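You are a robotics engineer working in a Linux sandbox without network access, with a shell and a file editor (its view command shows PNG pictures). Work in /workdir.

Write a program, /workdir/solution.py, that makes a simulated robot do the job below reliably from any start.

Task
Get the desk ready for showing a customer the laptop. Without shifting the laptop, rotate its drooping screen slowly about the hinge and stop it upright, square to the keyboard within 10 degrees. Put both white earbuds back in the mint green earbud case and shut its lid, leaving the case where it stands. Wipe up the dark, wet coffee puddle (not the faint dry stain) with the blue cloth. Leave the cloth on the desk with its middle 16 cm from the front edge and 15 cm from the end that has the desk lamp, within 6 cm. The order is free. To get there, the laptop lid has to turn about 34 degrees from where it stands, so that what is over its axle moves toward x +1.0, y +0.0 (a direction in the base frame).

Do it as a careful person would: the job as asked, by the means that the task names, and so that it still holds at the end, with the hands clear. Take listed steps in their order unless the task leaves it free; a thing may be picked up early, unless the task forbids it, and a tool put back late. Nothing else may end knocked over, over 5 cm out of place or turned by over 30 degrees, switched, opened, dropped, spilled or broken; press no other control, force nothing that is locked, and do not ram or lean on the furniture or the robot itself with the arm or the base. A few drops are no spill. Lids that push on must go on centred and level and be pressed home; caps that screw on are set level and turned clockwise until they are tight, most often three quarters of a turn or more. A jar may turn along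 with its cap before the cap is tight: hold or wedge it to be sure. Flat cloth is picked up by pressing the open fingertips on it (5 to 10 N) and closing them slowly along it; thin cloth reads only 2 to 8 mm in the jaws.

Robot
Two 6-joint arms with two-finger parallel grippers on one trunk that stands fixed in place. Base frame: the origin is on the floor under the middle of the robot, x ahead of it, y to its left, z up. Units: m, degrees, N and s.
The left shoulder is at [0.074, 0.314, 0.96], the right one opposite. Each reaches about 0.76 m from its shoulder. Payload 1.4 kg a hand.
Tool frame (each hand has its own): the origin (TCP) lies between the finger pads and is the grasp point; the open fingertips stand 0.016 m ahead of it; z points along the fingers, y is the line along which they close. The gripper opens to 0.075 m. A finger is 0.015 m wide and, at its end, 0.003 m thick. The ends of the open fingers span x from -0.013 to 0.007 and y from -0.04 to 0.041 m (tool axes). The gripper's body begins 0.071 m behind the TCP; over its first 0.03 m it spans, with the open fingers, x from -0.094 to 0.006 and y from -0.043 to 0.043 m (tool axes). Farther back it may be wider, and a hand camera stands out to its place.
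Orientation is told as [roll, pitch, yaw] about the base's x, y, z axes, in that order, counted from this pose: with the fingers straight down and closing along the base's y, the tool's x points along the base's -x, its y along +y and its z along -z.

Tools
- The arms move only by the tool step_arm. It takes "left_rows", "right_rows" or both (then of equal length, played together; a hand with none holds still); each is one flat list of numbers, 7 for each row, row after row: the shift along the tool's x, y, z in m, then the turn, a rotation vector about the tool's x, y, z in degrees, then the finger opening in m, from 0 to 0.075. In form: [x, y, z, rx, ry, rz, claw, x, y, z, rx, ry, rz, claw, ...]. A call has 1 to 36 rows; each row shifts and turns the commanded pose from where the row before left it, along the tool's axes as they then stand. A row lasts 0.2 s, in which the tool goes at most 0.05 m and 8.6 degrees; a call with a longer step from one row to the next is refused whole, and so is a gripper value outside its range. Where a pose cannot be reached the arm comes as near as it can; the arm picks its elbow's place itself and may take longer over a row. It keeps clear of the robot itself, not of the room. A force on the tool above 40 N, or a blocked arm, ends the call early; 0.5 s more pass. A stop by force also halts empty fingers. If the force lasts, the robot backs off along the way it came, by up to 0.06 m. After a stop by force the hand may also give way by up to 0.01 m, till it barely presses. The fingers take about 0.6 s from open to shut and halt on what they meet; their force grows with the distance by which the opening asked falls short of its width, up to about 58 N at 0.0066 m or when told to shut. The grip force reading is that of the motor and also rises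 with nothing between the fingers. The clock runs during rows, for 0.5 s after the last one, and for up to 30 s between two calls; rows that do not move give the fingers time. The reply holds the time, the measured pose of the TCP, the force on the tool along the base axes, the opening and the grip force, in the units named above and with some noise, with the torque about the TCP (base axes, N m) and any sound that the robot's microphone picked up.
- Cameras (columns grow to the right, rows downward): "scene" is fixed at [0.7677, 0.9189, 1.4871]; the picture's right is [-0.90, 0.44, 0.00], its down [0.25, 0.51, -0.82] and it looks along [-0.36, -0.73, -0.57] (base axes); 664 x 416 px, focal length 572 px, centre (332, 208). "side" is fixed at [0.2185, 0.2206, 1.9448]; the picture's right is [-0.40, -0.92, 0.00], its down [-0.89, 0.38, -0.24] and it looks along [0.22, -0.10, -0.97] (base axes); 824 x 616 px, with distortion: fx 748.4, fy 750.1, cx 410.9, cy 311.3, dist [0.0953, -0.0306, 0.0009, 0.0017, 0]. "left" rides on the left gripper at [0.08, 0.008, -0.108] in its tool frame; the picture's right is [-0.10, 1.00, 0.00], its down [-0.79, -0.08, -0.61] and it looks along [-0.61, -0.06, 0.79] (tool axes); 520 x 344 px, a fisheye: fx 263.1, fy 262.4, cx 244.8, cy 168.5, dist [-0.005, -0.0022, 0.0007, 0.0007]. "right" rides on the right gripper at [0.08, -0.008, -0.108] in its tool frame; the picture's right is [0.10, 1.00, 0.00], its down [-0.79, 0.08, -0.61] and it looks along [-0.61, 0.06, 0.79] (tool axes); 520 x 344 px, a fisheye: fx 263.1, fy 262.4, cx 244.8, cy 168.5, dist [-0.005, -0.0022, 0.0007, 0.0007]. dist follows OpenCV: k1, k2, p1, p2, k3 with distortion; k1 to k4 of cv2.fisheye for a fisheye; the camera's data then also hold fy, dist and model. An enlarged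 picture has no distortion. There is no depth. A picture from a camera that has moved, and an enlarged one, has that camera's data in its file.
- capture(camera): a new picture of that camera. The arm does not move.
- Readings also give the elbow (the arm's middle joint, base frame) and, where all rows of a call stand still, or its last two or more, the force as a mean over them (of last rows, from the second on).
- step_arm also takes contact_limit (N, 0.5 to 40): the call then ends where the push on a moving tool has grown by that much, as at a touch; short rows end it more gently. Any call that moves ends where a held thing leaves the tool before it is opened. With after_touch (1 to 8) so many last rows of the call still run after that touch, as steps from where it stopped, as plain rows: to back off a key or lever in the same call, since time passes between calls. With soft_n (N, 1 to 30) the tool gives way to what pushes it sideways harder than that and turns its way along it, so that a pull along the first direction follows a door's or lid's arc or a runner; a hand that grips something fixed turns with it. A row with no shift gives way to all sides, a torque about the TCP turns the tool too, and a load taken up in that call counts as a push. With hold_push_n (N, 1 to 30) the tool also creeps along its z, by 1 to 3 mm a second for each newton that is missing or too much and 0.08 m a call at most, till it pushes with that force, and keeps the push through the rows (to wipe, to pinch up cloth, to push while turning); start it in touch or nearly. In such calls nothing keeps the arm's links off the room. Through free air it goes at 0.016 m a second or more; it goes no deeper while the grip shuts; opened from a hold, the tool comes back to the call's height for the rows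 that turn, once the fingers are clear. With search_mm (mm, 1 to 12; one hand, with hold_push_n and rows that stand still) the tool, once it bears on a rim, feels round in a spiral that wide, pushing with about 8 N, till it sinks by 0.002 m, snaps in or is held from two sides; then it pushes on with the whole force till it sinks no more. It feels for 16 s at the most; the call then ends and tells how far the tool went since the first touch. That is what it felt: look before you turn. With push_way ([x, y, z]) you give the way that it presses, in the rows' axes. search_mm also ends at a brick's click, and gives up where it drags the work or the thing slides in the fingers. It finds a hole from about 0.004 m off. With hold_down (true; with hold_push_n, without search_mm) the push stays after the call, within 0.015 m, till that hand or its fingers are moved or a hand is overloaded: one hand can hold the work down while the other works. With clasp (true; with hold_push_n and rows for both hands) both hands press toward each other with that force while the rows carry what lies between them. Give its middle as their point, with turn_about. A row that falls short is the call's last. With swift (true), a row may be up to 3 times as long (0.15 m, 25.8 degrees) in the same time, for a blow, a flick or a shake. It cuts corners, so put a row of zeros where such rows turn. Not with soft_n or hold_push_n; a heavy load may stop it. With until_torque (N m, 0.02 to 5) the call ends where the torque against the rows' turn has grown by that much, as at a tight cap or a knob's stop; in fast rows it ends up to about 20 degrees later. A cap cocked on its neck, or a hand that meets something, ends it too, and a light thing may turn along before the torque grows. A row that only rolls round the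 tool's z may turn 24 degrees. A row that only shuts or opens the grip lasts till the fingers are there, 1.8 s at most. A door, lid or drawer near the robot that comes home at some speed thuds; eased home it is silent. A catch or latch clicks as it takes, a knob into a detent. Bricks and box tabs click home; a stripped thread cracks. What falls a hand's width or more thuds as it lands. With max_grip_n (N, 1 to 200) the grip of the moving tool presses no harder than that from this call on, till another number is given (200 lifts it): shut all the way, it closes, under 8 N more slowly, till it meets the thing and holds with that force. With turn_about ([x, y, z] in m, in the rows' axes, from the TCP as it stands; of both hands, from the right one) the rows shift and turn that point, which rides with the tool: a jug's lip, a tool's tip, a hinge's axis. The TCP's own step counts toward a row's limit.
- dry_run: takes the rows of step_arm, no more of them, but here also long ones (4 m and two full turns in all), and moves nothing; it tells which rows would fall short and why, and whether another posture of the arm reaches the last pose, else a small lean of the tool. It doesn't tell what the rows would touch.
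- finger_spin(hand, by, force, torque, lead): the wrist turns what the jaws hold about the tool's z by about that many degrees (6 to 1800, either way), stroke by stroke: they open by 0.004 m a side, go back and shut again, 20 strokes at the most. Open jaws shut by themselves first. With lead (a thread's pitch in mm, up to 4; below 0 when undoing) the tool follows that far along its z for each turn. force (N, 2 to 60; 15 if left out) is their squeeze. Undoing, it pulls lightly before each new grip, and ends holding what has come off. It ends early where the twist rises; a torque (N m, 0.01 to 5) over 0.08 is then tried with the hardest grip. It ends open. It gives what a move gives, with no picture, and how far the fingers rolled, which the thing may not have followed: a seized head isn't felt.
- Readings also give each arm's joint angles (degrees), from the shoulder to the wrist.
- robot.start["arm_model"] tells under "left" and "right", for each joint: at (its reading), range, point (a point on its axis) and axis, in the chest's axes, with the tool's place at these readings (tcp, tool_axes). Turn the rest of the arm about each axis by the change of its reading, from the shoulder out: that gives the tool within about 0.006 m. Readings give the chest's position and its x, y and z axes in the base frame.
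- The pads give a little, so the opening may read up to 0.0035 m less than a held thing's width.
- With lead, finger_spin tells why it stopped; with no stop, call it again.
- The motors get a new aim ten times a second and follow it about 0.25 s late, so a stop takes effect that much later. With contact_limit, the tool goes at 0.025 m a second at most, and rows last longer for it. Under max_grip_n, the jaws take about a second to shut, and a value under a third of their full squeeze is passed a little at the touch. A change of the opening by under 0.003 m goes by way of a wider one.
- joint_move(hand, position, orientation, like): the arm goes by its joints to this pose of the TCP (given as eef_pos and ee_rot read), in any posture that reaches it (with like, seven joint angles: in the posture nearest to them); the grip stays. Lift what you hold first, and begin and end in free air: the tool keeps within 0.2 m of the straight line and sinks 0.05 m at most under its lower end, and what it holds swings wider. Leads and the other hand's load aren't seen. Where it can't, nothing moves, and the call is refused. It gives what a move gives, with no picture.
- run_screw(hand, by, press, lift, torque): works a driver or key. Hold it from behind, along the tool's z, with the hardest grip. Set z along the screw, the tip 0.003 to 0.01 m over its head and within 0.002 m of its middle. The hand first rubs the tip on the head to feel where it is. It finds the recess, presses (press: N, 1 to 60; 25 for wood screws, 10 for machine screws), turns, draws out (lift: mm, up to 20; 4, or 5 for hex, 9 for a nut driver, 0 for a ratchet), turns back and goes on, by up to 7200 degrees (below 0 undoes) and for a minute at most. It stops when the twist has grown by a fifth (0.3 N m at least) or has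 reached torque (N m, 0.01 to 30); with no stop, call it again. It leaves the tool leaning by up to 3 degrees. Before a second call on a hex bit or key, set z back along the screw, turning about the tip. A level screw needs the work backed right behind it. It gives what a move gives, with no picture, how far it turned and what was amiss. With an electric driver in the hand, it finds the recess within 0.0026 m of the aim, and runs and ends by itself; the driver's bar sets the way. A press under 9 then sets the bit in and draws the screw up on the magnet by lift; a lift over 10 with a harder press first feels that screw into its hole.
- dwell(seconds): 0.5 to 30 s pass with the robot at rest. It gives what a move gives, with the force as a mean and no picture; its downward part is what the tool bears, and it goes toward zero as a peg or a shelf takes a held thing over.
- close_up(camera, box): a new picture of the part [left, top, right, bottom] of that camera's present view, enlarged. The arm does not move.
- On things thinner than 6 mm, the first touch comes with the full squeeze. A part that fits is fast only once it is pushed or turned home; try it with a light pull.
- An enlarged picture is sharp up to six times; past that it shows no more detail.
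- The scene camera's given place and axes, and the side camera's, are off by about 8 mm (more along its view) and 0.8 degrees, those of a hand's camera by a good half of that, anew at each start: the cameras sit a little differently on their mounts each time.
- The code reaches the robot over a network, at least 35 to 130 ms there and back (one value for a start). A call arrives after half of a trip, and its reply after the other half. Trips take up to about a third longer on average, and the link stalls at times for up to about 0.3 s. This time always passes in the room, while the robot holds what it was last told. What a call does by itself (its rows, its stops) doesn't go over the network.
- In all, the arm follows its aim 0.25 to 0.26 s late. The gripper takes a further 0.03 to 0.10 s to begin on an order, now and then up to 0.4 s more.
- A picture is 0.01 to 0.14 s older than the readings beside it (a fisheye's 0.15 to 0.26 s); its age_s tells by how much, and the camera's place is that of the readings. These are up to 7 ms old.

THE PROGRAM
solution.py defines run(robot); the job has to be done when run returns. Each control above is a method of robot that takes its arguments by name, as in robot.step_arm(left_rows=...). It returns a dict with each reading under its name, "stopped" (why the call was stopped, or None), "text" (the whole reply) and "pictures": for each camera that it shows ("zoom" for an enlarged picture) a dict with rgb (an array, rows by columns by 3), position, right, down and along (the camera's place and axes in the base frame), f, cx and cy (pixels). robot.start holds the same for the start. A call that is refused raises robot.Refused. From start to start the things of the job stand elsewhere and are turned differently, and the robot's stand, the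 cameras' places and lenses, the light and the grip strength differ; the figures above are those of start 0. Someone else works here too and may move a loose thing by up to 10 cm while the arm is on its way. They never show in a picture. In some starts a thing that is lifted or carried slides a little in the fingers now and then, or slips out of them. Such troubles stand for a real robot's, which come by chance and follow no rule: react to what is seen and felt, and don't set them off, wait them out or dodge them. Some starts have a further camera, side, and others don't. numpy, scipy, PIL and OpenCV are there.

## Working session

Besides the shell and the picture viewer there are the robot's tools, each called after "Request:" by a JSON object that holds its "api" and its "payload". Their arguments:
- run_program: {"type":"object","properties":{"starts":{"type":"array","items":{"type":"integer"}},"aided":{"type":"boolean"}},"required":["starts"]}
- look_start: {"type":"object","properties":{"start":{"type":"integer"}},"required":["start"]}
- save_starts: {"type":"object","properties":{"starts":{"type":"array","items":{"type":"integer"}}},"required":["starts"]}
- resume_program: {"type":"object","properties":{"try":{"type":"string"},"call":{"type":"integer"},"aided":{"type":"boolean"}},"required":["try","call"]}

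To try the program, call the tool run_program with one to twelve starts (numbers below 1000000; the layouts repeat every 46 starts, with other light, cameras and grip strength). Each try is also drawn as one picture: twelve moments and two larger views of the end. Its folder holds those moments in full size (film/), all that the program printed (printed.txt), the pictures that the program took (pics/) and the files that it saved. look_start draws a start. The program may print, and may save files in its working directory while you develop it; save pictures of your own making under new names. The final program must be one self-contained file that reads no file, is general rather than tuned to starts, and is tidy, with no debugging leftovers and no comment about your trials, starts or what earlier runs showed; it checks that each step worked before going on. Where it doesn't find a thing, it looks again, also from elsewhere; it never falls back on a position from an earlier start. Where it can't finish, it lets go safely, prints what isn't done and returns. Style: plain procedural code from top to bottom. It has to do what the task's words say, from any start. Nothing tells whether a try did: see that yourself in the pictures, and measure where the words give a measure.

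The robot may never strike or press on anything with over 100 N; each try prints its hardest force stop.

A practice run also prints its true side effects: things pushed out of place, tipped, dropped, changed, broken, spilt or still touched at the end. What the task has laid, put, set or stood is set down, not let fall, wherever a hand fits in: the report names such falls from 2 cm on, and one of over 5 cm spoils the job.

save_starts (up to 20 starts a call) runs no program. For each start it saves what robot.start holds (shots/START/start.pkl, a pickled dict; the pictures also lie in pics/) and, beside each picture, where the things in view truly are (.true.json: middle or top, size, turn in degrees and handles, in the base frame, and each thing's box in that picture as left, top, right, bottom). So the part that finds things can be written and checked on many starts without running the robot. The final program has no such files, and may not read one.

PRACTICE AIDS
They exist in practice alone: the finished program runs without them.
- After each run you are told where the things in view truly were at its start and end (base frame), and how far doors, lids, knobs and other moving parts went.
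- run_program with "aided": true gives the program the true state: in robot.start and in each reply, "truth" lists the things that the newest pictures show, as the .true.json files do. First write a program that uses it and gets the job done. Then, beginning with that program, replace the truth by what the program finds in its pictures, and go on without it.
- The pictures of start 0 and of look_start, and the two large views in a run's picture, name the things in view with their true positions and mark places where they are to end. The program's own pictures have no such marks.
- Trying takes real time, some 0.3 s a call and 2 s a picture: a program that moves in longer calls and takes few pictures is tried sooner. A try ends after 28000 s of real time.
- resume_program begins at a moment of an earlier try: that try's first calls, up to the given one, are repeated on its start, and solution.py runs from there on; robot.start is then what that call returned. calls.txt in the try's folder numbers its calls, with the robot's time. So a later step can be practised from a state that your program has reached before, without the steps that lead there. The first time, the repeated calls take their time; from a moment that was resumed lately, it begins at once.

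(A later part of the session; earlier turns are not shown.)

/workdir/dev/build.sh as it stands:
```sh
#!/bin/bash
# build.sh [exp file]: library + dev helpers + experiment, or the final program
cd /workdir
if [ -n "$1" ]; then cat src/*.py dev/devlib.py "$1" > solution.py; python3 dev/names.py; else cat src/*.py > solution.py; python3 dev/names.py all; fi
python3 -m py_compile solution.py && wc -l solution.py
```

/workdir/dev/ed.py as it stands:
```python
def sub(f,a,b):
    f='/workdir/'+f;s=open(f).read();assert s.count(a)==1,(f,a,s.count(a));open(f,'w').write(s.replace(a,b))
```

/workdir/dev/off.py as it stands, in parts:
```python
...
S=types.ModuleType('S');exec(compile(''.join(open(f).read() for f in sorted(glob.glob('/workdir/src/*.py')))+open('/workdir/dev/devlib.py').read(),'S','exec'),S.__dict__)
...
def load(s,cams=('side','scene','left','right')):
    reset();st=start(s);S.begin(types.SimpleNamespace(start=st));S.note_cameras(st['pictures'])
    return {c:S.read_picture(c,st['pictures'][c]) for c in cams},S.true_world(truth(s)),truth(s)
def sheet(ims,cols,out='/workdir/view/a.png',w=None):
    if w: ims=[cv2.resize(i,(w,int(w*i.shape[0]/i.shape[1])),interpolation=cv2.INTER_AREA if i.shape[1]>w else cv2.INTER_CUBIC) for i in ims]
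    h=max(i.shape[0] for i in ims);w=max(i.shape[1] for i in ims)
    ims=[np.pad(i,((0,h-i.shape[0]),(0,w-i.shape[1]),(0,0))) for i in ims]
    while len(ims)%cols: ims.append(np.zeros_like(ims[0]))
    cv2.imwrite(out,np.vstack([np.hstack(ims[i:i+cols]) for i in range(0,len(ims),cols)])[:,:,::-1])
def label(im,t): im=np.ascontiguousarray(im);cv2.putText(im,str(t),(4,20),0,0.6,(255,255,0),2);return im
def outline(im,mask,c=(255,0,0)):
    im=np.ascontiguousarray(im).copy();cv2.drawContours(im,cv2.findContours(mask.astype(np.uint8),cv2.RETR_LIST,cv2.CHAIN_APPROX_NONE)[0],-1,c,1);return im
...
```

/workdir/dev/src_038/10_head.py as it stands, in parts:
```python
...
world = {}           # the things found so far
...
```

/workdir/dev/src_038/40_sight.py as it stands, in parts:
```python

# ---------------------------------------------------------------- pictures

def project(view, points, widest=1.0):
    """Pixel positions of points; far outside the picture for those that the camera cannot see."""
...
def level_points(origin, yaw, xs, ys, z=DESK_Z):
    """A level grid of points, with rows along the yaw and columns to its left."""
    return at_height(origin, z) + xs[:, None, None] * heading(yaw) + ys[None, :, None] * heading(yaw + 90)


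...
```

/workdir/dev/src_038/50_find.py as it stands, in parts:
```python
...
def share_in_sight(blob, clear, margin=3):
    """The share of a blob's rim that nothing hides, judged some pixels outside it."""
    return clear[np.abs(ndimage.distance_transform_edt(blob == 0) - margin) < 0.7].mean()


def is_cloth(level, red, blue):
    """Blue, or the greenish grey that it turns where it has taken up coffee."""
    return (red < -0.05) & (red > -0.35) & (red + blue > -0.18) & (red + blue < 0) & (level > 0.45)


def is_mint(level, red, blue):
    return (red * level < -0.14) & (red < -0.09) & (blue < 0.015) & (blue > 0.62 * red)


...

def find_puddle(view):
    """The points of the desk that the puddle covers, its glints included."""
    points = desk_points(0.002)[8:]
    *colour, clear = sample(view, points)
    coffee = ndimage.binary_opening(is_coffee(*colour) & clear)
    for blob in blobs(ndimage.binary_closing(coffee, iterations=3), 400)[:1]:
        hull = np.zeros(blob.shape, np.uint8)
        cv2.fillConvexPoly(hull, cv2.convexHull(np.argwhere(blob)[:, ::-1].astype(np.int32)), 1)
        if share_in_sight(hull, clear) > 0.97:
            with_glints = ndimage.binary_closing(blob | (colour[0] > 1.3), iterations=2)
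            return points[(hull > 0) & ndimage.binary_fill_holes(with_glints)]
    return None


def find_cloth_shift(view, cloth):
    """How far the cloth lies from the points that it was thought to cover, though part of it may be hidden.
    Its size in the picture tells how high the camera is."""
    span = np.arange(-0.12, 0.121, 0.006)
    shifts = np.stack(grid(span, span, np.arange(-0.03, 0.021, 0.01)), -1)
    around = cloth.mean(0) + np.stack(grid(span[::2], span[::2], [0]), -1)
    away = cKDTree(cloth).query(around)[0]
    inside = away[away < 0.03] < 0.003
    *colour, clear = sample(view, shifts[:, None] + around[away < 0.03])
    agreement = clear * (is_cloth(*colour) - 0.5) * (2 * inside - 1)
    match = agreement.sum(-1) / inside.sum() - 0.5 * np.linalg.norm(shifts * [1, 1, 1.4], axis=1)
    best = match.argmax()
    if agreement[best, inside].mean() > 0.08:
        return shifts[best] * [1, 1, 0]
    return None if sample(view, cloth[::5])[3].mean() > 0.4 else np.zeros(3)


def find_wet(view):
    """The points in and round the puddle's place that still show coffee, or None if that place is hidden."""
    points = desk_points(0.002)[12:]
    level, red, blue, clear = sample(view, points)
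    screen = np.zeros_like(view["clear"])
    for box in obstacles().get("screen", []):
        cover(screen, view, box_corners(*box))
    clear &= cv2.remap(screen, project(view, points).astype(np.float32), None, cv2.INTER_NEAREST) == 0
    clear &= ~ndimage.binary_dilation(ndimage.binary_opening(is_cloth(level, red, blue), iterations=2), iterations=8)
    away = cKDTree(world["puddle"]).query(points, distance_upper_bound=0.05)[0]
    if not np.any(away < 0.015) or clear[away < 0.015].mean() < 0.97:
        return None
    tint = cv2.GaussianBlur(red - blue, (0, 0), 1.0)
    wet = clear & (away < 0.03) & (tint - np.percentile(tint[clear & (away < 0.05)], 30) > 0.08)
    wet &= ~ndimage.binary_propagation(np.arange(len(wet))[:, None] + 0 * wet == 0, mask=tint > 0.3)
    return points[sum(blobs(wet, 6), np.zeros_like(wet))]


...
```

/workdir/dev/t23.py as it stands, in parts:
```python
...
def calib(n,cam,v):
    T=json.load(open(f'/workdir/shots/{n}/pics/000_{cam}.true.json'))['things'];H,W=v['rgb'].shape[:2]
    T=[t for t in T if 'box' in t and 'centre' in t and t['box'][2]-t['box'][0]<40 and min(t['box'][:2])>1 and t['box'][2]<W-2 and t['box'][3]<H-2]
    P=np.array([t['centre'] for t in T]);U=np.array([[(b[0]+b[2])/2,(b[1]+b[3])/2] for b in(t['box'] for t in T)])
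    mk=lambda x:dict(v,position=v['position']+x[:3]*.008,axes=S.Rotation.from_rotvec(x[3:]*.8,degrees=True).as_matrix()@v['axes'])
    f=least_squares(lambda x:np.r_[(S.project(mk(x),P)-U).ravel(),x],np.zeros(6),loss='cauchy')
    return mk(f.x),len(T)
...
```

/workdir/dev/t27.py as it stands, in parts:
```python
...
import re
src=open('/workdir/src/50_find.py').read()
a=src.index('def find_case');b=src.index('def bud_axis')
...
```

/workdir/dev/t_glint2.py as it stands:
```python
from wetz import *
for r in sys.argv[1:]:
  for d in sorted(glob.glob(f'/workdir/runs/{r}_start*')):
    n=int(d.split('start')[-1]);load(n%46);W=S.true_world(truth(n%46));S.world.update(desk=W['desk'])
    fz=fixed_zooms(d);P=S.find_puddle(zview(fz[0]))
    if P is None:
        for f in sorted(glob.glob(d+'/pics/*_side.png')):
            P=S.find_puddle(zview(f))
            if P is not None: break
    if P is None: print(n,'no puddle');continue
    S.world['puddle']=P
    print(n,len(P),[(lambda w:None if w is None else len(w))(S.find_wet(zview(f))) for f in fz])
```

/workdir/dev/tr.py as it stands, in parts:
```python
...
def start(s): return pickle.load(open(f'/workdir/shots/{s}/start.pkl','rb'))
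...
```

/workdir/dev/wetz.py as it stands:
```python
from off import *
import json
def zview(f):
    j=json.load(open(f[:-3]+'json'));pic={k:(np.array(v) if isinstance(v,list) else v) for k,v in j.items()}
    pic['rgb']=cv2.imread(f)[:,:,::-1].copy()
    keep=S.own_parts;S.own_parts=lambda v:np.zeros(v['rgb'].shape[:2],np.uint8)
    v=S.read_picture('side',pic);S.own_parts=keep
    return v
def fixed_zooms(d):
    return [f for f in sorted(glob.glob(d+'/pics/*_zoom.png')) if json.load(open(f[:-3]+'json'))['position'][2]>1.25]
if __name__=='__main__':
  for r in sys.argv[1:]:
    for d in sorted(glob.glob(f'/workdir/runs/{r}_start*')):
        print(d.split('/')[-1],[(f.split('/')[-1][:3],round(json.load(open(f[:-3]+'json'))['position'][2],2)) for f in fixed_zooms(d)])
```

View /workdir/view/a.png

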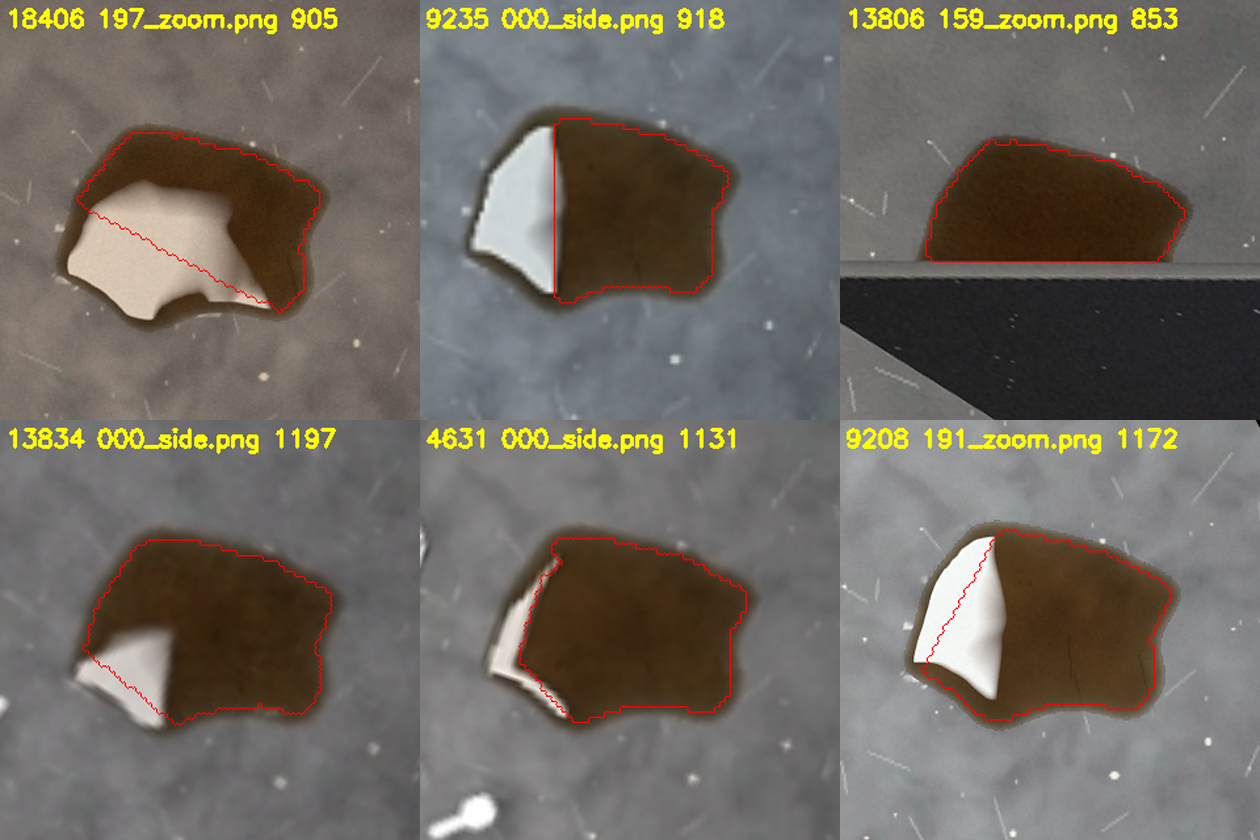

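```bash
cd /workdir/dev; python3 - <<'E'
from ed import sub
sub('src/50_find.py','''    tint = cv2.GaussianBlur(red - blue, (0, 0), 1.0)
    wet = clear & (away < 0.03) & (tint - np.percentile(tint[clear & (away < 0.05)], 30) > 0.08)
''','''    tint, around = cv2.GaussianBlur(red - blue, (0, 0), 1.0), clear & (away < 0.05)
    glint = (away < 0.006) & (cv2.GaussianBlur(level, (0, 0), 1.0) > 1.25 * np.median(level[around]))
    wet = clear & (away < 0.03) & (glint | (tint - np.percentile(tint[around], 30) > 0.08))
''')
sub('src/50_find.py','''that still show coffee, or None if that place is hidden.''','''that still show coffee or its glint; None if they are hidden.''')
sub('src/50_find.py','''        hull = np.zeros(blob.shape, np.uint8)
        cv2.fillConvexPoly(hull, cv2.convexHull(np.argwhere(blob)[:, ::-1].astype(np.int32)), 1)
        if share_in_sight(hull, clear) > 0.97:
            with_glints = ndimage.binary_closing(blob | (colour[0] > 1.3), iterations=2)
            return points[(hull > 0) & ndimage.binary_fill_holes(with_glints)]
''','''        around = ~blob & (ndimage.distance_transform_edt(~blob) < 20)
        glints = around & (colour[0] > 1.3 * np.median(colour[0][around])) & ~is_cloth(*colour) & ~is_mint(*colour)
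        filled = ndimage.binary_fill_holes(ndimage.binary_closing(blob | glints, iterations=3))
        whole = ndimage.binary_propagation(blob, mask=blob | ndimage.binary_opening(filled, iterations=3))
        if share_in_sight(whole, clear) > 0.97:
            return points[whole]
''')
E
cat > t_pud2.py <<'E'
from wetz import *
import os
old=types.ModuleType('O');src=open('/workdir/dev/src_038/50_find.py').read()
a=src.index('def find_puddle');b=src.index('def find_cloth_shift')
exec(src[a:b].replace('def find_puddle','def old_puddle'),S.__dict__)
ims=[];rows=[]
for n in sorted(int(x) for x in os.listdir('/workdir/shots')):
    V,W,_=load(n,cams=[c for c in('side','scene','left','right') if c in start(n)['pictures']]);S.world.update(desk=W['desk'])
    for c,v in V.items():
        o,p=S.old_puddle(v),S.find_puddle(v)
        if o is None and p is None: continue
        rows.append((c,0 if o is None else len(o),0 if p is None else len(p)))
        if o is None or p is None or abs(len(o)-len(p))>60 or abs(len(p)-1270)>200:
            P=p if p is not None else o
            sp=np.arange(-0.09,0.09,0.001);G=S.level_points(P.mean(0),0,sp,sp)
            px=S.project(v,G).astype(np.float32);im=cv2.remap(v['rgb'],px[...,0],px[...,1],cv2.INTER_LINEAR)
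            if o is not None: im=outline(im,S.cKDTree(o).query(G)[0]<0.0015,(255,0,0))
            if p is not None: im=outline(im,S.cKDTree(p).query(G)[0]<0.0015,(0,255,0))
            ims.append(label(cv2.resize(im,(240,240)),f'{n}{c[:2]} {rows[-1][1]}>{rows[-1][2]}'))
for c in('side','scene','left','right'):
    r=np.array([x[1:] for x in rows if x[0]==c])
    if len(r): print(c,len(r),np.percentile(r,[0,5,50,95,100],axis=0).T)
print(len(ims));sheet(ims[:36],6)
E
python3 t_pud2.py; python3 t_glint2.py 030 034 035 038 | tr '\n' ';'
```

```text
side 53 [[1013.  1095.2 1246.  1290.6 1300. ]
 [1218.  1228.2 1290.  1340.  1347. ]]
scene 46 [[ 488.    827.75 1208.5  1354.25 1378.  ]
 [ 493.    933.75 1255.   1373.   1406.  ]]
left 34 [[   0.    432.25  870.5  1195.35 1252.  ]
 [ 660.    698.95  926.5  1214.75 1243.  ]]
right 11 [[ 877.   912.  1085.  1296.  1307. ]
 [ 877.   917.5 1123.  1325.  1342. ]]
77
4601 1346 [1645, 0, 0];4604 1308 [1632, 6, 0, 0];4613 1311 [1611, 0, 0];4614 1310 [1627, 63, 0, 0];4619 1325 [1636, 0, 0];4622 1259 [0, 0];4623 1337 [1652, 0, 0];4624 1283 [18, 0, 0];4626 1334 [1647, 0, 0];4628 1266 [0, 0];4630 1332 [1631, 0, 0];4631 1227 [0, 0, 0];9206 1336 [1639, 20, 0, 0, 0];9208 1323 [1630, 0, 0];9209 1299 [1597, 0, 0];9210 1320 [0, 0];9211 1305 [1624, 0, 0, 0];9221 1324 [1628, 0, 0];9232 1341 [1642, 0, 0];9235 1253 [0, 0];9239 1306 [169, 0, 0];9242 1265 [0, 0];9244 1320 [1630, 0, 0, 0];9245 1339 [1641, 0, 0];13805 1319 [1621, 1618, 1619, 1620, 1621, 1619, 0, 0, 0];13806 867 [1187, 1187, 0, 0, 0, 0, 0, 0, 0, 0];13807 1255 [0, 0, 0];13809 1312 [1617, 0, 0];13811 1290 [143, 0, 0];13812 1249 [1606, 83, 0, 0];13814 1280 [1629, 0, 0];13818 1404 [1695, 0, 0, 0];13820 1266 [1640, 0, 0];13834 1267 [1399, 1399, 1401, 1402, 0, 0];18400 1339 [1653, 0, 0];18402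 1340 [1641, 0, 0];18403 1307 [1637, 0, 0];18405 1343 [1626, 0, 0];18406 1213 [1606, 0, 0];18407 1276 [12, 0, 0];18411 1279 [1607, 0, 0];18415 1321 [0, 0];18417 1318 [0, 0];18427 1294 [1634, 0, 0];18429 1330 [0, 0];18434 1349 [1650, 0, 0];
```

View /workdir/view/a.png

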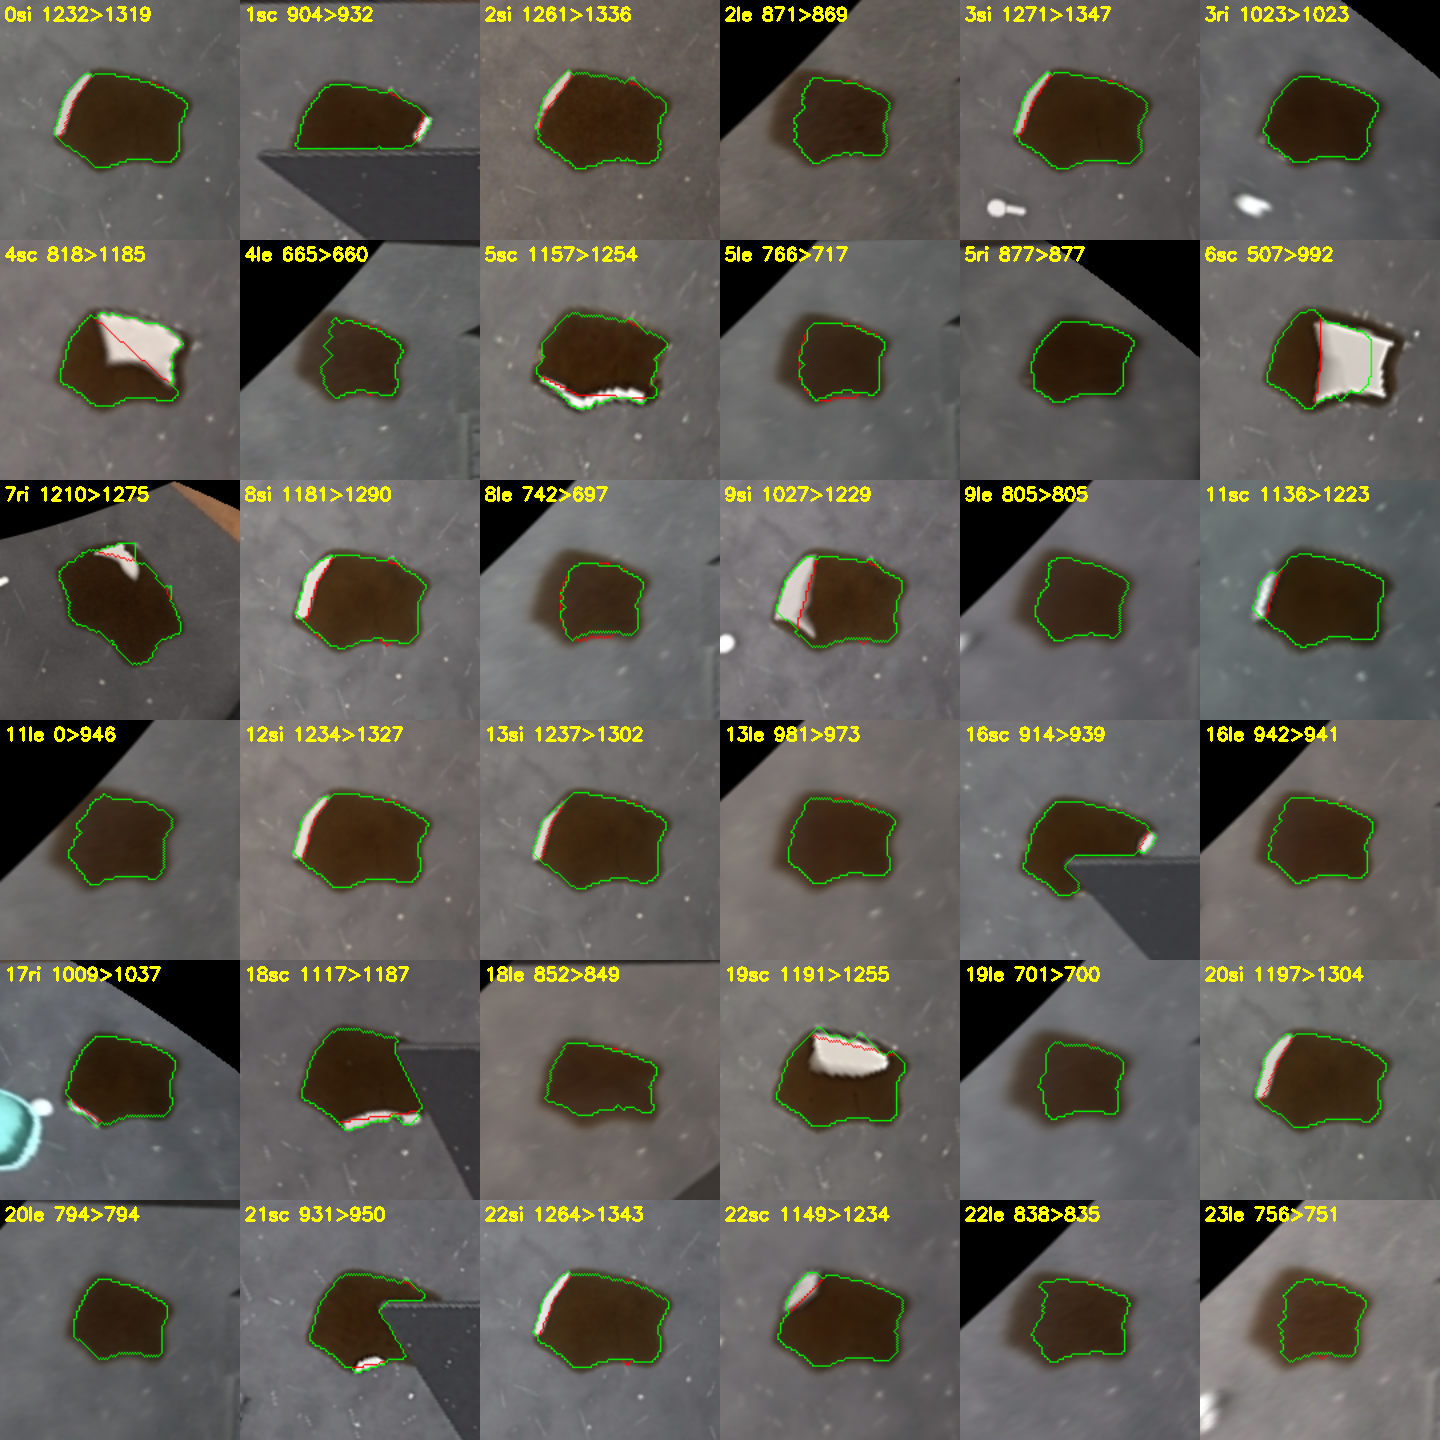

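```bash
cd /workdir/dev; python3 - <<'E'
from ed import sub
sub('src/50_find.py','(ndimage.distance_transform_edt(~blob) < 20)','(ndimage.distance_transform_edt(~blob) < 30)')
E
python3 - <<'E'
from wetz import *
import os
print('shots without side',[n for n in sorted(int(x) for x in os.listdir('/workdir/shots')) if 'side' not in start(n)['pictures']])
print('runs without side',[d.split('/')[-1] for d in sorted(glob.glob('/workdir/runs/0*')) if not os.path.exists(d+'/pics/000_side.png')])
E
cat e_thin.py | head -60; sed -n 1040,1092p ../solution.py
```

```text
shots without side []
runs without side []
real_run=run
def run(robot):
    h=int(robot.start["pictures"]["scene"]["rgb"].sum())
    if h%2: del robot.start["pictures"]["side"];LOG('NO SIDE')
    robot=instrument(robot)
    watch('lay_cloth',lambda r,ro,h:'%s %s tip %s'%(h,att(aim[h][1]),mm((aim[h][0]+aim[h][1]@TIP-world['desk']['at'])@turn(2,world['desk']['yaw']))[:2]))
    watch('drag_cloth',lambda r,ro,h,st,e:'%s %s %s %d'%(h,att(aim[h][1]),mm(st),e))
    watch('wipe',lambda r,ro,h,*a:'%s %s'%(h,att(aim[h][1])))
    watch('locate_cloth',lambda r,*a:'spread %.1f'%(100*np.linalg.norm(world['cloth'].std(0))))
    f=pinch_cloth;c0=come_over_cloth;state=dict(n=0,on=False)
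    def over(robot,hand,plan,opening):
        p,R=c0(robot,hand,plan,opening)
        if state['on']:
            off=[np.array([-0.03,0.035,0]),np.array([-0.04,0,0]),np.array([-0.03,-0.035,0])][h//2%3]
            p=p+turn(2,world['desk']['yaw'])@off;LOG('INJECT off',off);slide(robot,hand,p+0.06*UP,R)
        return p,R
    def pinch(robot,hand,newtons):
        state['on']=state['n']<3;state['n']+=1
        try: f(robot,hand,(3 if h//6%2 else 5) if state['on'] else newtons);state['n']=9
        finally: state['on']=False
    globals().update(pinch_cloth=pinch,come_over_cloth=over)
    real_run(robot)
    """Draw both hands back, learn where their cameras sit, and find the desk and the laptop to keep clear of."""
    now.update(robot.start)
    lenses.update(robot.start["pictures"])
    for hand in HANDS:
        p, R = aim[hand] = sent[hand] = measured(hand)
        jaws[hand] = OPEN
        lens = lenses[hand]
        camera_in_hand[hand] = (R.T @ (lens["position"] - p), R.T @ lens_axes(lens))
    views = [read_picture(camera, picture) for camera, picture in lenses.items()]
    for hand in HANDS:
        travel(robot, hand, *posture(hand, bearing(aim[hand][0] - SHOULDER[hand]), 0.24, 0.96, 15))
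        views.append(capture(robot, hand))
        mount[hand] = find_mount(hand, [view for view in views if view["camera"] == hand])
    views += [capture(robot, camera) for camera in fixed_cameras()]
    desk = find_desk(views)
    for hand, swing in (("right", -30), ("right", 30), ("left", -30), ("right", -70)):
        if desk is None:
            travel(robot, hand, *posture(hand, swing, 0.26, 0.98, 10))
            views.append(capture(robot, hand))
            desk = find_desk(views)
    if desk is None:
        raise Trouble("the desk's edges are not to be seen")
    world["desk"] = desk
    world["laptop"] = look_at_laptop(robot)


def fixed_cameras():
    return [camera for camera in ("side", "scene") if camera in lenses]


def on_desk(inward, leftward):
    """The point at given distances from the front edge and from the lamp's end."""
    return world["desk"]["at"] + turn(2, world["desk"]["yaw"]) @ [inward, leftward, 0]


def nearest_first(point):
    return sorted(HANDS, key=lambda hand: apart(point, SHOULDER[hand]))


def look_round(robot, near=None):
    """Views of the desk, one after the other: from the fixed cameras, then from the hands held over it."""
    for hand in HANDS:
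        park(robot, hand)
    for camera in fixed_cameras():
        yield capture(robot, camera)
    places = [on_desk(x, y) for y in (0.3, 0.46, 0.14, 0.62) for x in (0.08, 0.28)]
    for place in places if near is None else [near] + sorted(places, key=lambda place: apart(place, near)):
        for hand in nearest_first(place):
            if hand not in holding and overlook(robot, hand, place, 0.2):
                yield capture(robot, hand)
                break
```

```bash
cd /workdir; bash dev/build.sh; awk 'length>120' solution.py; sed -n 716,765p solution.py; sed -n 900,1042p solution.py; cat src/60_laptop.py | sed -n 75,160p
```

```text
undefined: []
unused: []
1836 solution.py
def find_puddle(view):
    """The points of the desk that the puddle covers, its glints included."""
    points = desk_points(0.002)[8:]
    *colour, clear = sample(view, points)
    coffee = ndimage.binary_opening(is_coffee(*colour) & clear)
    for blob in blobs(ndimage.binary_closing(coffee, iterations=3), 400)[:1]:
        around = ~blob & (ndimage.distance_transform_edt(~blob) < 30)
        glints = around & (colour[0] > 1.3 * np.median(colour[0][around])) & ~is_cloth(*colour) & ~is_mint(*colour)
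        filled = ndimage.binary_fill_holes(ndimage.binary_closing(blob | glints, iterations=3))
        whole = ndimage.binary_propagation(blob, mask=blob | ndimage.binary_opening(filled, iterations=3))
        if share_in_sight(whole, clear) > 0.97:
            return points[whole]
    return None


def find_cloth_shift(view, cloth):
    """How far the cloth lies from the points that it was thought to cover, though part of it may be hidden.
    Its size in the picture tells how high the camera is."""
    span = np.arange(-0.12, 0.121, 0.006)
    shifts = np.stack(grid(span, span, np.arange(-0.03, 0.021, 0.01)), -1)
    around = cloth.mean(0) + np.stack(grid(span[::2], span[::2], [0]), -1)
    away = cKDTree(cloth).query(around)[0]
    inside = away[away < 0.03] < 0.003
    *colour, clear = sample(view, shifts[:, None] + around[away < 0.03])
    agreement = clear * (is_cloth(*colour) - 0.5) * (2 * inside - 1)
    match = agreement.sum(-1) / inside.sum() - 0.5 * np.linalg.norm(shifts * [1, 1, 1.4], axis=1)
    best = match.argmax()
    if agreement[best, inside].mean() > 0.08:
        return shifts[best] * [1, 1, 0]
    return None if sample(view, cloth[::5])[3].mean() > 0.4 else np.zeros(3)


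def find_wet(view):
    """The points in and round the puddle's place that still show coffee or its glint; None if they are hidden."""
    points = desk_points(0.002)[12:]
    level, red, blue, clear = sample(view, points)
    screen = np.zeros_like(view["clear"])
    for box in obstacles().get("screen", []):
        cover(screen, view, box_corners(*box))
    clear &= cv2.remap(screen, project(view, points).astype(np.float32), None, cv2.INTER_NEAREST) == 0
    clear &= ~ndimage.binary_dilation(ndimage.binary_opening(is_cloth(level, red, blue), iterations=2), iterations=8)
    away = cKDTree(world["puddle"]).query(points, distance_upper_bound=0.05)[0]
    if not np.any(away < 0.015) or clear[away < 0.015].mean() < 0.97:
        return None
    tint, around = cv2.GaussianBlur(red - blue, (0, 0), 1.0), clear & (away < 0.05)
    glint = (away < 0.006) & (cv2.GaussianBlur(level, (0, 0), 1.0) > 1.25 * np.median(level[around]))
    wet = clear & (away < 0.03) & (glint | (tint - np.percentile(tint[around], 30) > 0.08))
    wet &= ~ndimage.binary_propagation(np.arange(len(wet))[:, None] + 0 * wet == 0, mask=tint > 0.3)
    return points[sum(blobs(wet, 6), np.zeros_like(wet))]

    ground = cv2.medianBlur(np.uint8(np.clip(light * 50 + 180, 0, 255)), 25) / 50 - 3.6
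    spot = cv2.GaussianBlur(light, (0, 0), 2) - ground
    spot *= clear & (cv2.GaussianBlur(np.abs(red) + np.abs(blue), (0, 0), 2) < 0.16)
    peaks = (spot == ndimage.maximum_filter(spot, 7)) & (spot > 0.3)
    buds = []
    for head in points[peaks][np.argsort(-spot[peaks])][:60]:
        yaw = 0
        for size, yaws in ((0.0015, np.arange(0, 360, 15)), (0.0004, np.arange(-12, 13, 3))):
            centres = head + np.stack(grid(np.arange(-3, 4) * size, np.arange(-3, 4) * size, [0]), -1)
            contrast = bud_contrast(view, centres, yaw + yaws)
            i, j = np.unravel_index(contrast.argmax(), contrast.shape)
            head, yaw = centres[i], yaw + yaws[j]
            if contrast.max() < 0.2:
                break
        if contrast.max() > 0.3:
            buds.append(dict(at=head, yaw=yaw, contrast=contrast.max(), likeness=bud_likeness(view, head, yaw)))
    buds.sort(key=lambda bud: -bud["likeness"])
    return [bud for i, bud in enumerate(buds) if bud["likeness"] > 0.6
            and all(apart(bud["at"], other["at"]) > 0.011 for other in buds[:i])]


def bud_outline(sight, yaws):
    """For each way of the stem: points round an earbud, the head's first, their normals, and which of them show."""
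    R = turn(2, yaws)
    stem = R[:, None, :, 0]
    across = unit(np.cross(sight, stem))
    along = np.cross(across, unit(sight))
    angles = np.radians(np.arange(0, 360, 15))[:, None]
    circle = np.cos(angles) * along + np.sin(angles) * across
    bulge = circle @ R * BUD_HEAD
    extent = np.linalg.norm(bulge, 1.8, axis=-1)
    head = np.sign(bulge) * np.abs(bulge / extent[..., None]) ** 0.8 * BUD_HEAD @ R.transpose(0, 2, 1)
    normals, lengths = circle[:, [6] * 5 + [18] * 5 + [-4, -2, 0, 2, 4]], np.linspace(0.009, 0.0182, 5)
    axis = np.r_[lengths, lengths, [lengths[-1]] * 5][:, None] * stem - 0.003 * UP
    rod = axis + 0.0025 * normals
    from_axis = np.linalg.norm(np.cross(head[:, :, None] - axis[:, None, :5], unit(sight)), axis=-1).min(-1)
    outside = (rod @ circle.transpose(0, 2, 1) - extent[:, None]).max(-1)
    shown = np.hstack([(from_axis > 0.0036) & (np.cos(angles.T) < 0.9), outside > 0.0008])
    return np.hstack([head, rod]), np.hstack([circle, normals]), shown


def bud_edges(view, light, centres, yaws, width, dark):
    """For each place of the head and way of the stem: how much of an earbud's outline shows as an edge (0 to 1).
    Where it is darker than its ground, an edge counts for the given share."""
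    middle = centres.mean(0)
    edge, outward, shown = bud_outline(middle - view["position"], yaws)
    scale = np.linalg.norm(middle - view["position"]) / np.linalg.norm(centres - view["position"], axis=1)
    sides = []
    for offset in (-width, width):
        shape = (project(view, middle + edge + offset * outward) - project(view, middle)).reshape(-1, 2)
        pixels = (project(view, centres)[:, None] + scale[:, None, None] * shape).astype(np.float32)
        sides.append(cv2.remap(light, pixels, None, cv2.INTER_LINEAR).reshape(len(centres), len(yaws), -1))
    step = np.nan_to_num(sides[0] - sides[1], nan=0.04)
    score = np.tanh(step / 0.15) * np.where(step < 0, -dark, 1) + 0.05 * step.clip(0, 1)
    return (score * shown).sum(-1) / shown.sum(-1)


def trace_buds(view, near, reach, yaws=np.arange(0, 360, 10), dark=0.4, in_case=False):
    """The earbuds near a place, the plainest first, by their outline, which shows even in the hand's shadow.
    On the desk they stand out by being lighter, in the case by being less green."""
    red, green = np.moveaxis(np.log(cv2.GaussianBlur(view["rgb"][..., :2].astype(np.float32), (0, 0), 1.2) + 6), -1, 0)
    light = np.where(view["clear"] > 0, 2 * (red - green) if in_case else red, np.nan)
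    span, found = np.arange(-reach, reach, 0.001), []
    centres = level_points(near, 0, span, span, near[2])
    edges = bud_edges(view, light, centres.reshape(-1, 3), yaws, 0.0016, dark).reshape(len(span), len(span), -1)
    peaks = np.argwhere(edges == ndimage.maximum_filter(edges, 3))
    for i, j, k in peaks[np.argsort(-edges[tuple(peaks.T)])[:25]]:
        around = centres[i, j] + np.stack(grid(np.arange(-6, 7) * 0.0003, np.arange(-6, 7) * 0.0003, [0]), -1)
        turns = yaws[k] + np.arange(-6, 7, 2)
        fine = bud_edges(view, light, around, turns, 0.0008, dark)
        i, j = np.unravel_index(fine.argmax(), fine.shape)
        greenness = -sample(view, bud_axis(around[i], turns[j]))[1].mean()
        found.append(dict(at=around[i], yaw=turns[j], edges=fine.max() - in_case * max(greenness - 0.06, 0)))
    found.sort(key=lambda bud: -bud["edges"])
    return [bud for i, bud in enumerate(found) if all(apart(bud["at"], other["at"]) > 0.008 for other in found[:i])]


def range_bud(view, bud, planes):
    """The middle of an earbud's head. How far off it is follows from its size, and from planes in which it should
    lie, each given by a point, a normal and the doubt along it."""
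    sight = bud["at"] - view["position"]
    for span in (0.0016, 0.0009):
        edge, outward, shown = (a[0, :24] for a in bud_outline(sight, [bud["yaw"]]))
        steps = np.arange(-span, span, 0.00003)
        level, _, _, clear = sample(view, view["position"] + sight + edge + steps[:, None, None] * outward)
        slope = np.abs(ndimage.gaussian_filter1d(level, 6, 0, order=1)) / (level.mean(0) + 0.05)
        used = shown & clear.all(0) & (slope.max(0) > 0.004)
        plane = outward[[0, 6]]
        terms = np.column_stack([outward @ plane.T, (edge * outward).sum(1) / 0.006])[used]
        off = 1000 * steps[slope.argmax(0)][used]
        fit = least_squares(lambda x: np.append(terms @ x - off, 0.1 * x), np.zeros(3), loss="cauchy", f_scale=0.2)
        sight = (sight + fit.x[:2] @ plane / 1000) / (1 + fit.x[2] / 6)
    sharp = np.sum(np.abs(fit.fun[:-3]) < 0.3)
    planes = planes + [(view["position"] + sight, unit(sight), 0.0028 * max(16 / (sharp + 1), 1) ** 2)]
    rate = np.array([sight @ normal / doubt for _, normal, doubt in planes])
    way = np.array([(point - view["position"]) @ normal / doubt for point, normal, doubt in planes])
    return view["position"] + sight * (rate @ way) / (rate @ rate)


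def is_display(level, red, blue):
    return (red < -0.5) & (blue < -0.85 * red) & (level > 0.35)


def display_misfit(pose, view, outline):
    """By how many pixels some lines of sight miss the display's edge. The pose holds the hinge's x, y and yaw,
    the lid's angle, and the errors of the camera's pitch and roll."""
    corners = at_height(pose[:2], HINGE_Z) + DISPLAY @ lid_axes(pose[2], pose[3]).T - view["position"]
    normals = np.cross(corners, np.roll(corners, -1, 0))
    normals *= -np.sign(normals @ corners.mean(0))[:, None] / np.linalg.norm(normals, axis=1, keepdims=True)
    error = Rotation.from_rotvec(turn(2, pose[2]) @ [pose[4], pose[5], 0], degrees=True)
    return (error.apply(outline) @ normals.T).max(1) * view["f"]


def find_laptop(view):
    """The laptop's hinge and the angle of its lid, from the outline of the lit display."""
    level, red, blue, clear = np.moveaxis(view["layers"], -1, 0)
    lit = ndimage.binary_fill_holes(is_display(level, red, blue) & (clear > 0))
    for core in blobs(ndimage.binary_opening(lit, iterations=6), 1200)[:1]:
        blob = ndimage.binary_dilation(core, iterations=8, mask=ndimage.binary_opening(lit))
        pixels = cv2.findContours(blob.astype(np.uint8), cv2.RETR_EXTERNAL, cv2.CHAIN_APPROX_NONE)[0][0][::2, 0]
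        sights = rays(view, pixels)
        flat = sights @ view["axes"]
        flat = (flat[:, :2] / flat[:, 2:] * view["f"]).astype(np.float32)
        hull = cv2.convexHull(flat)
        inset = np.array([cv2.pointPolygonTest(hull, (float(u), float(v)), True) for u, v in flat])
        free = cv2.erode(clear, np.ones((7, 7)), borderValue=0)[pixels[:, 1], pixels[:, 0]] > 0
        outline, fits = sights[free & (inset < 2.5)], []
        middle = on_level(view["position"], view["position"] + sights.mean(0), HINGE_Z + 0.085)
        for twist, angle in itertools.product((-25, 0, 25), (55, 90)):
            yaw = world["desk"]["yaw"] + twist
            guess = np.array([*(middle - lid_axes(yaw, angle) @ DISPLAY.mean(0))[:2], yaw, angle, 0, 0])
            fits.append(least_squares(lambda x: np.append(display_misfit(x, view, outline) + 0.5, 0.7 * x[4:]), guess,
                                      x_scale=[0.005, 0.005, 1, 1, 1, 1], loss="cauchy", f_scale=1.0, max_nfev=60))
        fit = min(fits, key=lambda fit: fit.cost)
        if free.mean() > 0.8 and (np.abs(fit.fun[:-2]) < 1.5).sum() > 0.45 * len(pixels):
            return dict(at=at_height(fit.x[:2], HINGE_Z), yaw=fit.x[2], angle=fit.x[3])
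    return None


# ---------------------------------------------------------------- getting ready, and looking round

def get_ready(robot):
    """Draw both hands back, learn where their cameras sit, and find the desk and the laptop to keep clear of."""
            most, world["cloth"] = trust, cloth
        if most > (0.97 if further < 0 else 0.72 - 0.05 * further):
            return most
    raise Trouble("the cloth is not to be seen")


def find_cloth_and_puddle(robot):
    world["puddle"] = search(robot, find_puddle, "the puddle")
    locate_cloth(robot)


# ---------------------------------------------------------------- the laptop

LID_LEVER = 0.163


def look_at_laptop(robot):
    for hand, swing in (("left", 0), ("left", -20), ("left", 25), ("right", 35), ("right", 10), ("right", -20)):
        make_room(robot, hand)
        travel(robot, hand, *posture(hand, world["desk"]["yaw"] + swing, 0.24, 0.99, 50), OPEN, room=0.05)
        laptop = find_laptop(capture(robot, hand))
        if laptop is not None:
            return laptop
    raise Trouble("the laptop's display is not to be seen")


def on_lid(angles):
    """Where a fingertip bears on the laptop's lid, at some of its angles."""
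    return world["laptop"]["at"] - LID_LEVER * lid_axes(world["laptop"]["yaw"], angles)[..., 0]


def turn_screen(robot, start, goal):
    """Set the open fingers astride the lid's top edge and lead it slowly round the hinge with one fingertip."""
    hinge, yaw = world["laptop"]["at"], world["laptop"]["yaw"]
    way, plans = np.sign(goal - start), []
    side, slant, tilt, across = grid([1, -1], np.arange(-10, 51, 5), np.arange(-40, 41, 10),
                                     np.arange(-0.06, 0.061, 0.03))
    R = turn(2, yaw) @ turn(1, -slant) @ attitude(90 * side, tilt)
    to_tcp = across[:, None] * heading(yaw + 90) - apply(R, TIP + way * side[:, None] * [0, OPEN / 2, 0])
    entry = start - way * np.degrees(0.03 / LID_LEVER)
    above = on_lid(entry) - 0.06 * lid_axes(yaw, start)[:, 0]
    cost = ((slant - max(90 - start, 15 * way)) / 12) ** 2 + (tilt / 20) ** 2 + (across / 0.04) ** 2
    for hand in HANDS:
        points = np.array([above, on_lid(goal) + 0.05 * UP, on_lid(goal + 7 * way), on_lid(entry)])[:, None] + to_tcp
        plans.append((*best_pose(hand, points, R, cost, OPEN, ("screen",)), hand))
    cost, k, hand = min(plans)
    if not np.isfinite(cost):
        raise Trouble("neither hand reaches the laptop's lid")
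    R, to_tcp = R[k], to_tcp[k]
    make_room(robot, hand)
    travel(robot, hand, above + to_tcp, R, OPEN, room=0.04)
    slide(robot, hand, on_lid(entry) + to_tcp, R, step=0.008)
    angles = np.linspace(entry, goal, int(abs(goal - entry) / 0.8) + 2)
    follow(robot, hand, on_lid(angles) + to_tcp, [R] * len(angles))
    angle = goal
    for _ in range(4):
        p, axes = measured(hand)
        tip = p + axes @ (TIP + way * side[k] * np.array([0, OPEN / 2, 0])) - hinge
        short = goal - np.degrees(np.arctan2(tip[2], -tip @ heading(yaw)))
        if way * short < 1 or abs(angle + short - goal) > 16:
            break
        angle += short
        slide(robot, hand, on_lid(angle) + to_tcp, R, step=0.002)
    world["laptop"]["angle"] = goal
    slide(robot, hand, on_lid(goal - 7 * way) + to_tcp, R, step=0.006)
    shift(robot, hand, 0.055 * UP)


def raise_screen(robot):
    laptop, goal = world["laptop"], 88.5
    for _ in range(4):
        if abs(laptop["angle"] - 90) < 5.5:
            return
        turn_screen(robot, laptop["angle"] + goal - 90, goal)
        seen = look_at_laptop(robot)
        if apart(seen["at"], laptop["at"]) > 0.04:
            laptop.update(seen)
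        else:
            laptop["angle"] = seen["angle"]
            goal += np.clip(0.4 * (90 - seen["angle"]), -4, 4)
    if abs(laptop["angle"] - 90) > 8:
        raise Trouble("the screen stands at %.0f degrees" % laptop["angle"])
```

```bash
cd /workdir/dev; python3 t_pud2.py; python3 t_glint2.py 030 034 035 038 | tr '\n' ';'
```

```text
side 53 [[1013.  1095.2 1246.  1290.6 1300. ]
 [1218.  1228.2 1290.  1340.  1347. ]]
scene 46 [[ 488.    827.75 1208.5  1354.25 1378.  ]
 [ 493.    933.75 1255.   1373.   1406.  ]]
left 34 [[   0.    432.25  870.5  1195.35 1252.  ]
 [ 660.    698.95  926.5  1214.75 1243.  ]]
right 11 [[ 877.   912.  1085.  1296.  1307. ]
 [ 877.   917.5 1121.  1325.  1342. ]]
77
4601 1346 [1645, 0, 0];4604 1308 [1632, 6, 0, 0];4613 1311 [1611, 0, 0];4614 1310 [1627, 63, 0, 0];4619 1325 [1636, 0, 0];4622 1259 [0, 0];4623 1337 [1652, 0, 0];4624 1283 [18, 0, 0];4626 1334 [1647, 0, 0];4628 1266 [0, 0];4630 1332 [1631, 0, 0];4631 1227 [0, 0, 0];9206 1336 [1639, 20, 0, 0, 0];9208 1323 [1630, 0, 0];9209 1299 [1597, 0, 0];9210 1320 [0, 0];9211 1305 [1624, 0, 0, 0];9221 1324 [1628, 0, 0];9232 1341 [1642, 0, 0];9235 1253 [0, 0];9239 1306 [169, 0, 0];9242 1265 [0, 0];9244 1320 [1630, 0, 0, 0];9245 1339 [1641, 0, 0];13805 1319 [1621, 1618, 1619, 1620, 1621, 1619, 0, 0, 0];13806 867 [1187, 1187, 0, 0, 0, 0, 0, 0, 0, 0];13807 1255 [0, 0, 0];13809 1312 [1617, 0, 0];13811 1290 [143, 0, 0];13812 1248 [1606, 83, 0, 0];13814 1280 [1629, 0, 0];13818 1407 [1695, 0, 0, 0];13820 1266 [1640, 0, 0];13834 1267 [1399, 1399, 1401, 1402, 0, 0];18400 1339 [1653, 0, 0];18402 1340 [1641, 0, 0];18403 1307 [1637, 0, 0];18405 1343 [1626, 0, 0];18406 1229 [1606, 0, 0];18407 1276 [12, 0, 0];18411 1279 [1607, 0, 0];18415 1321 [0, 0];18417 1317 [0, 0];18427 1294 [1634, 0, 0];18429 1330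 [0, 0];18434 1349 [1650, 0, 0];
```

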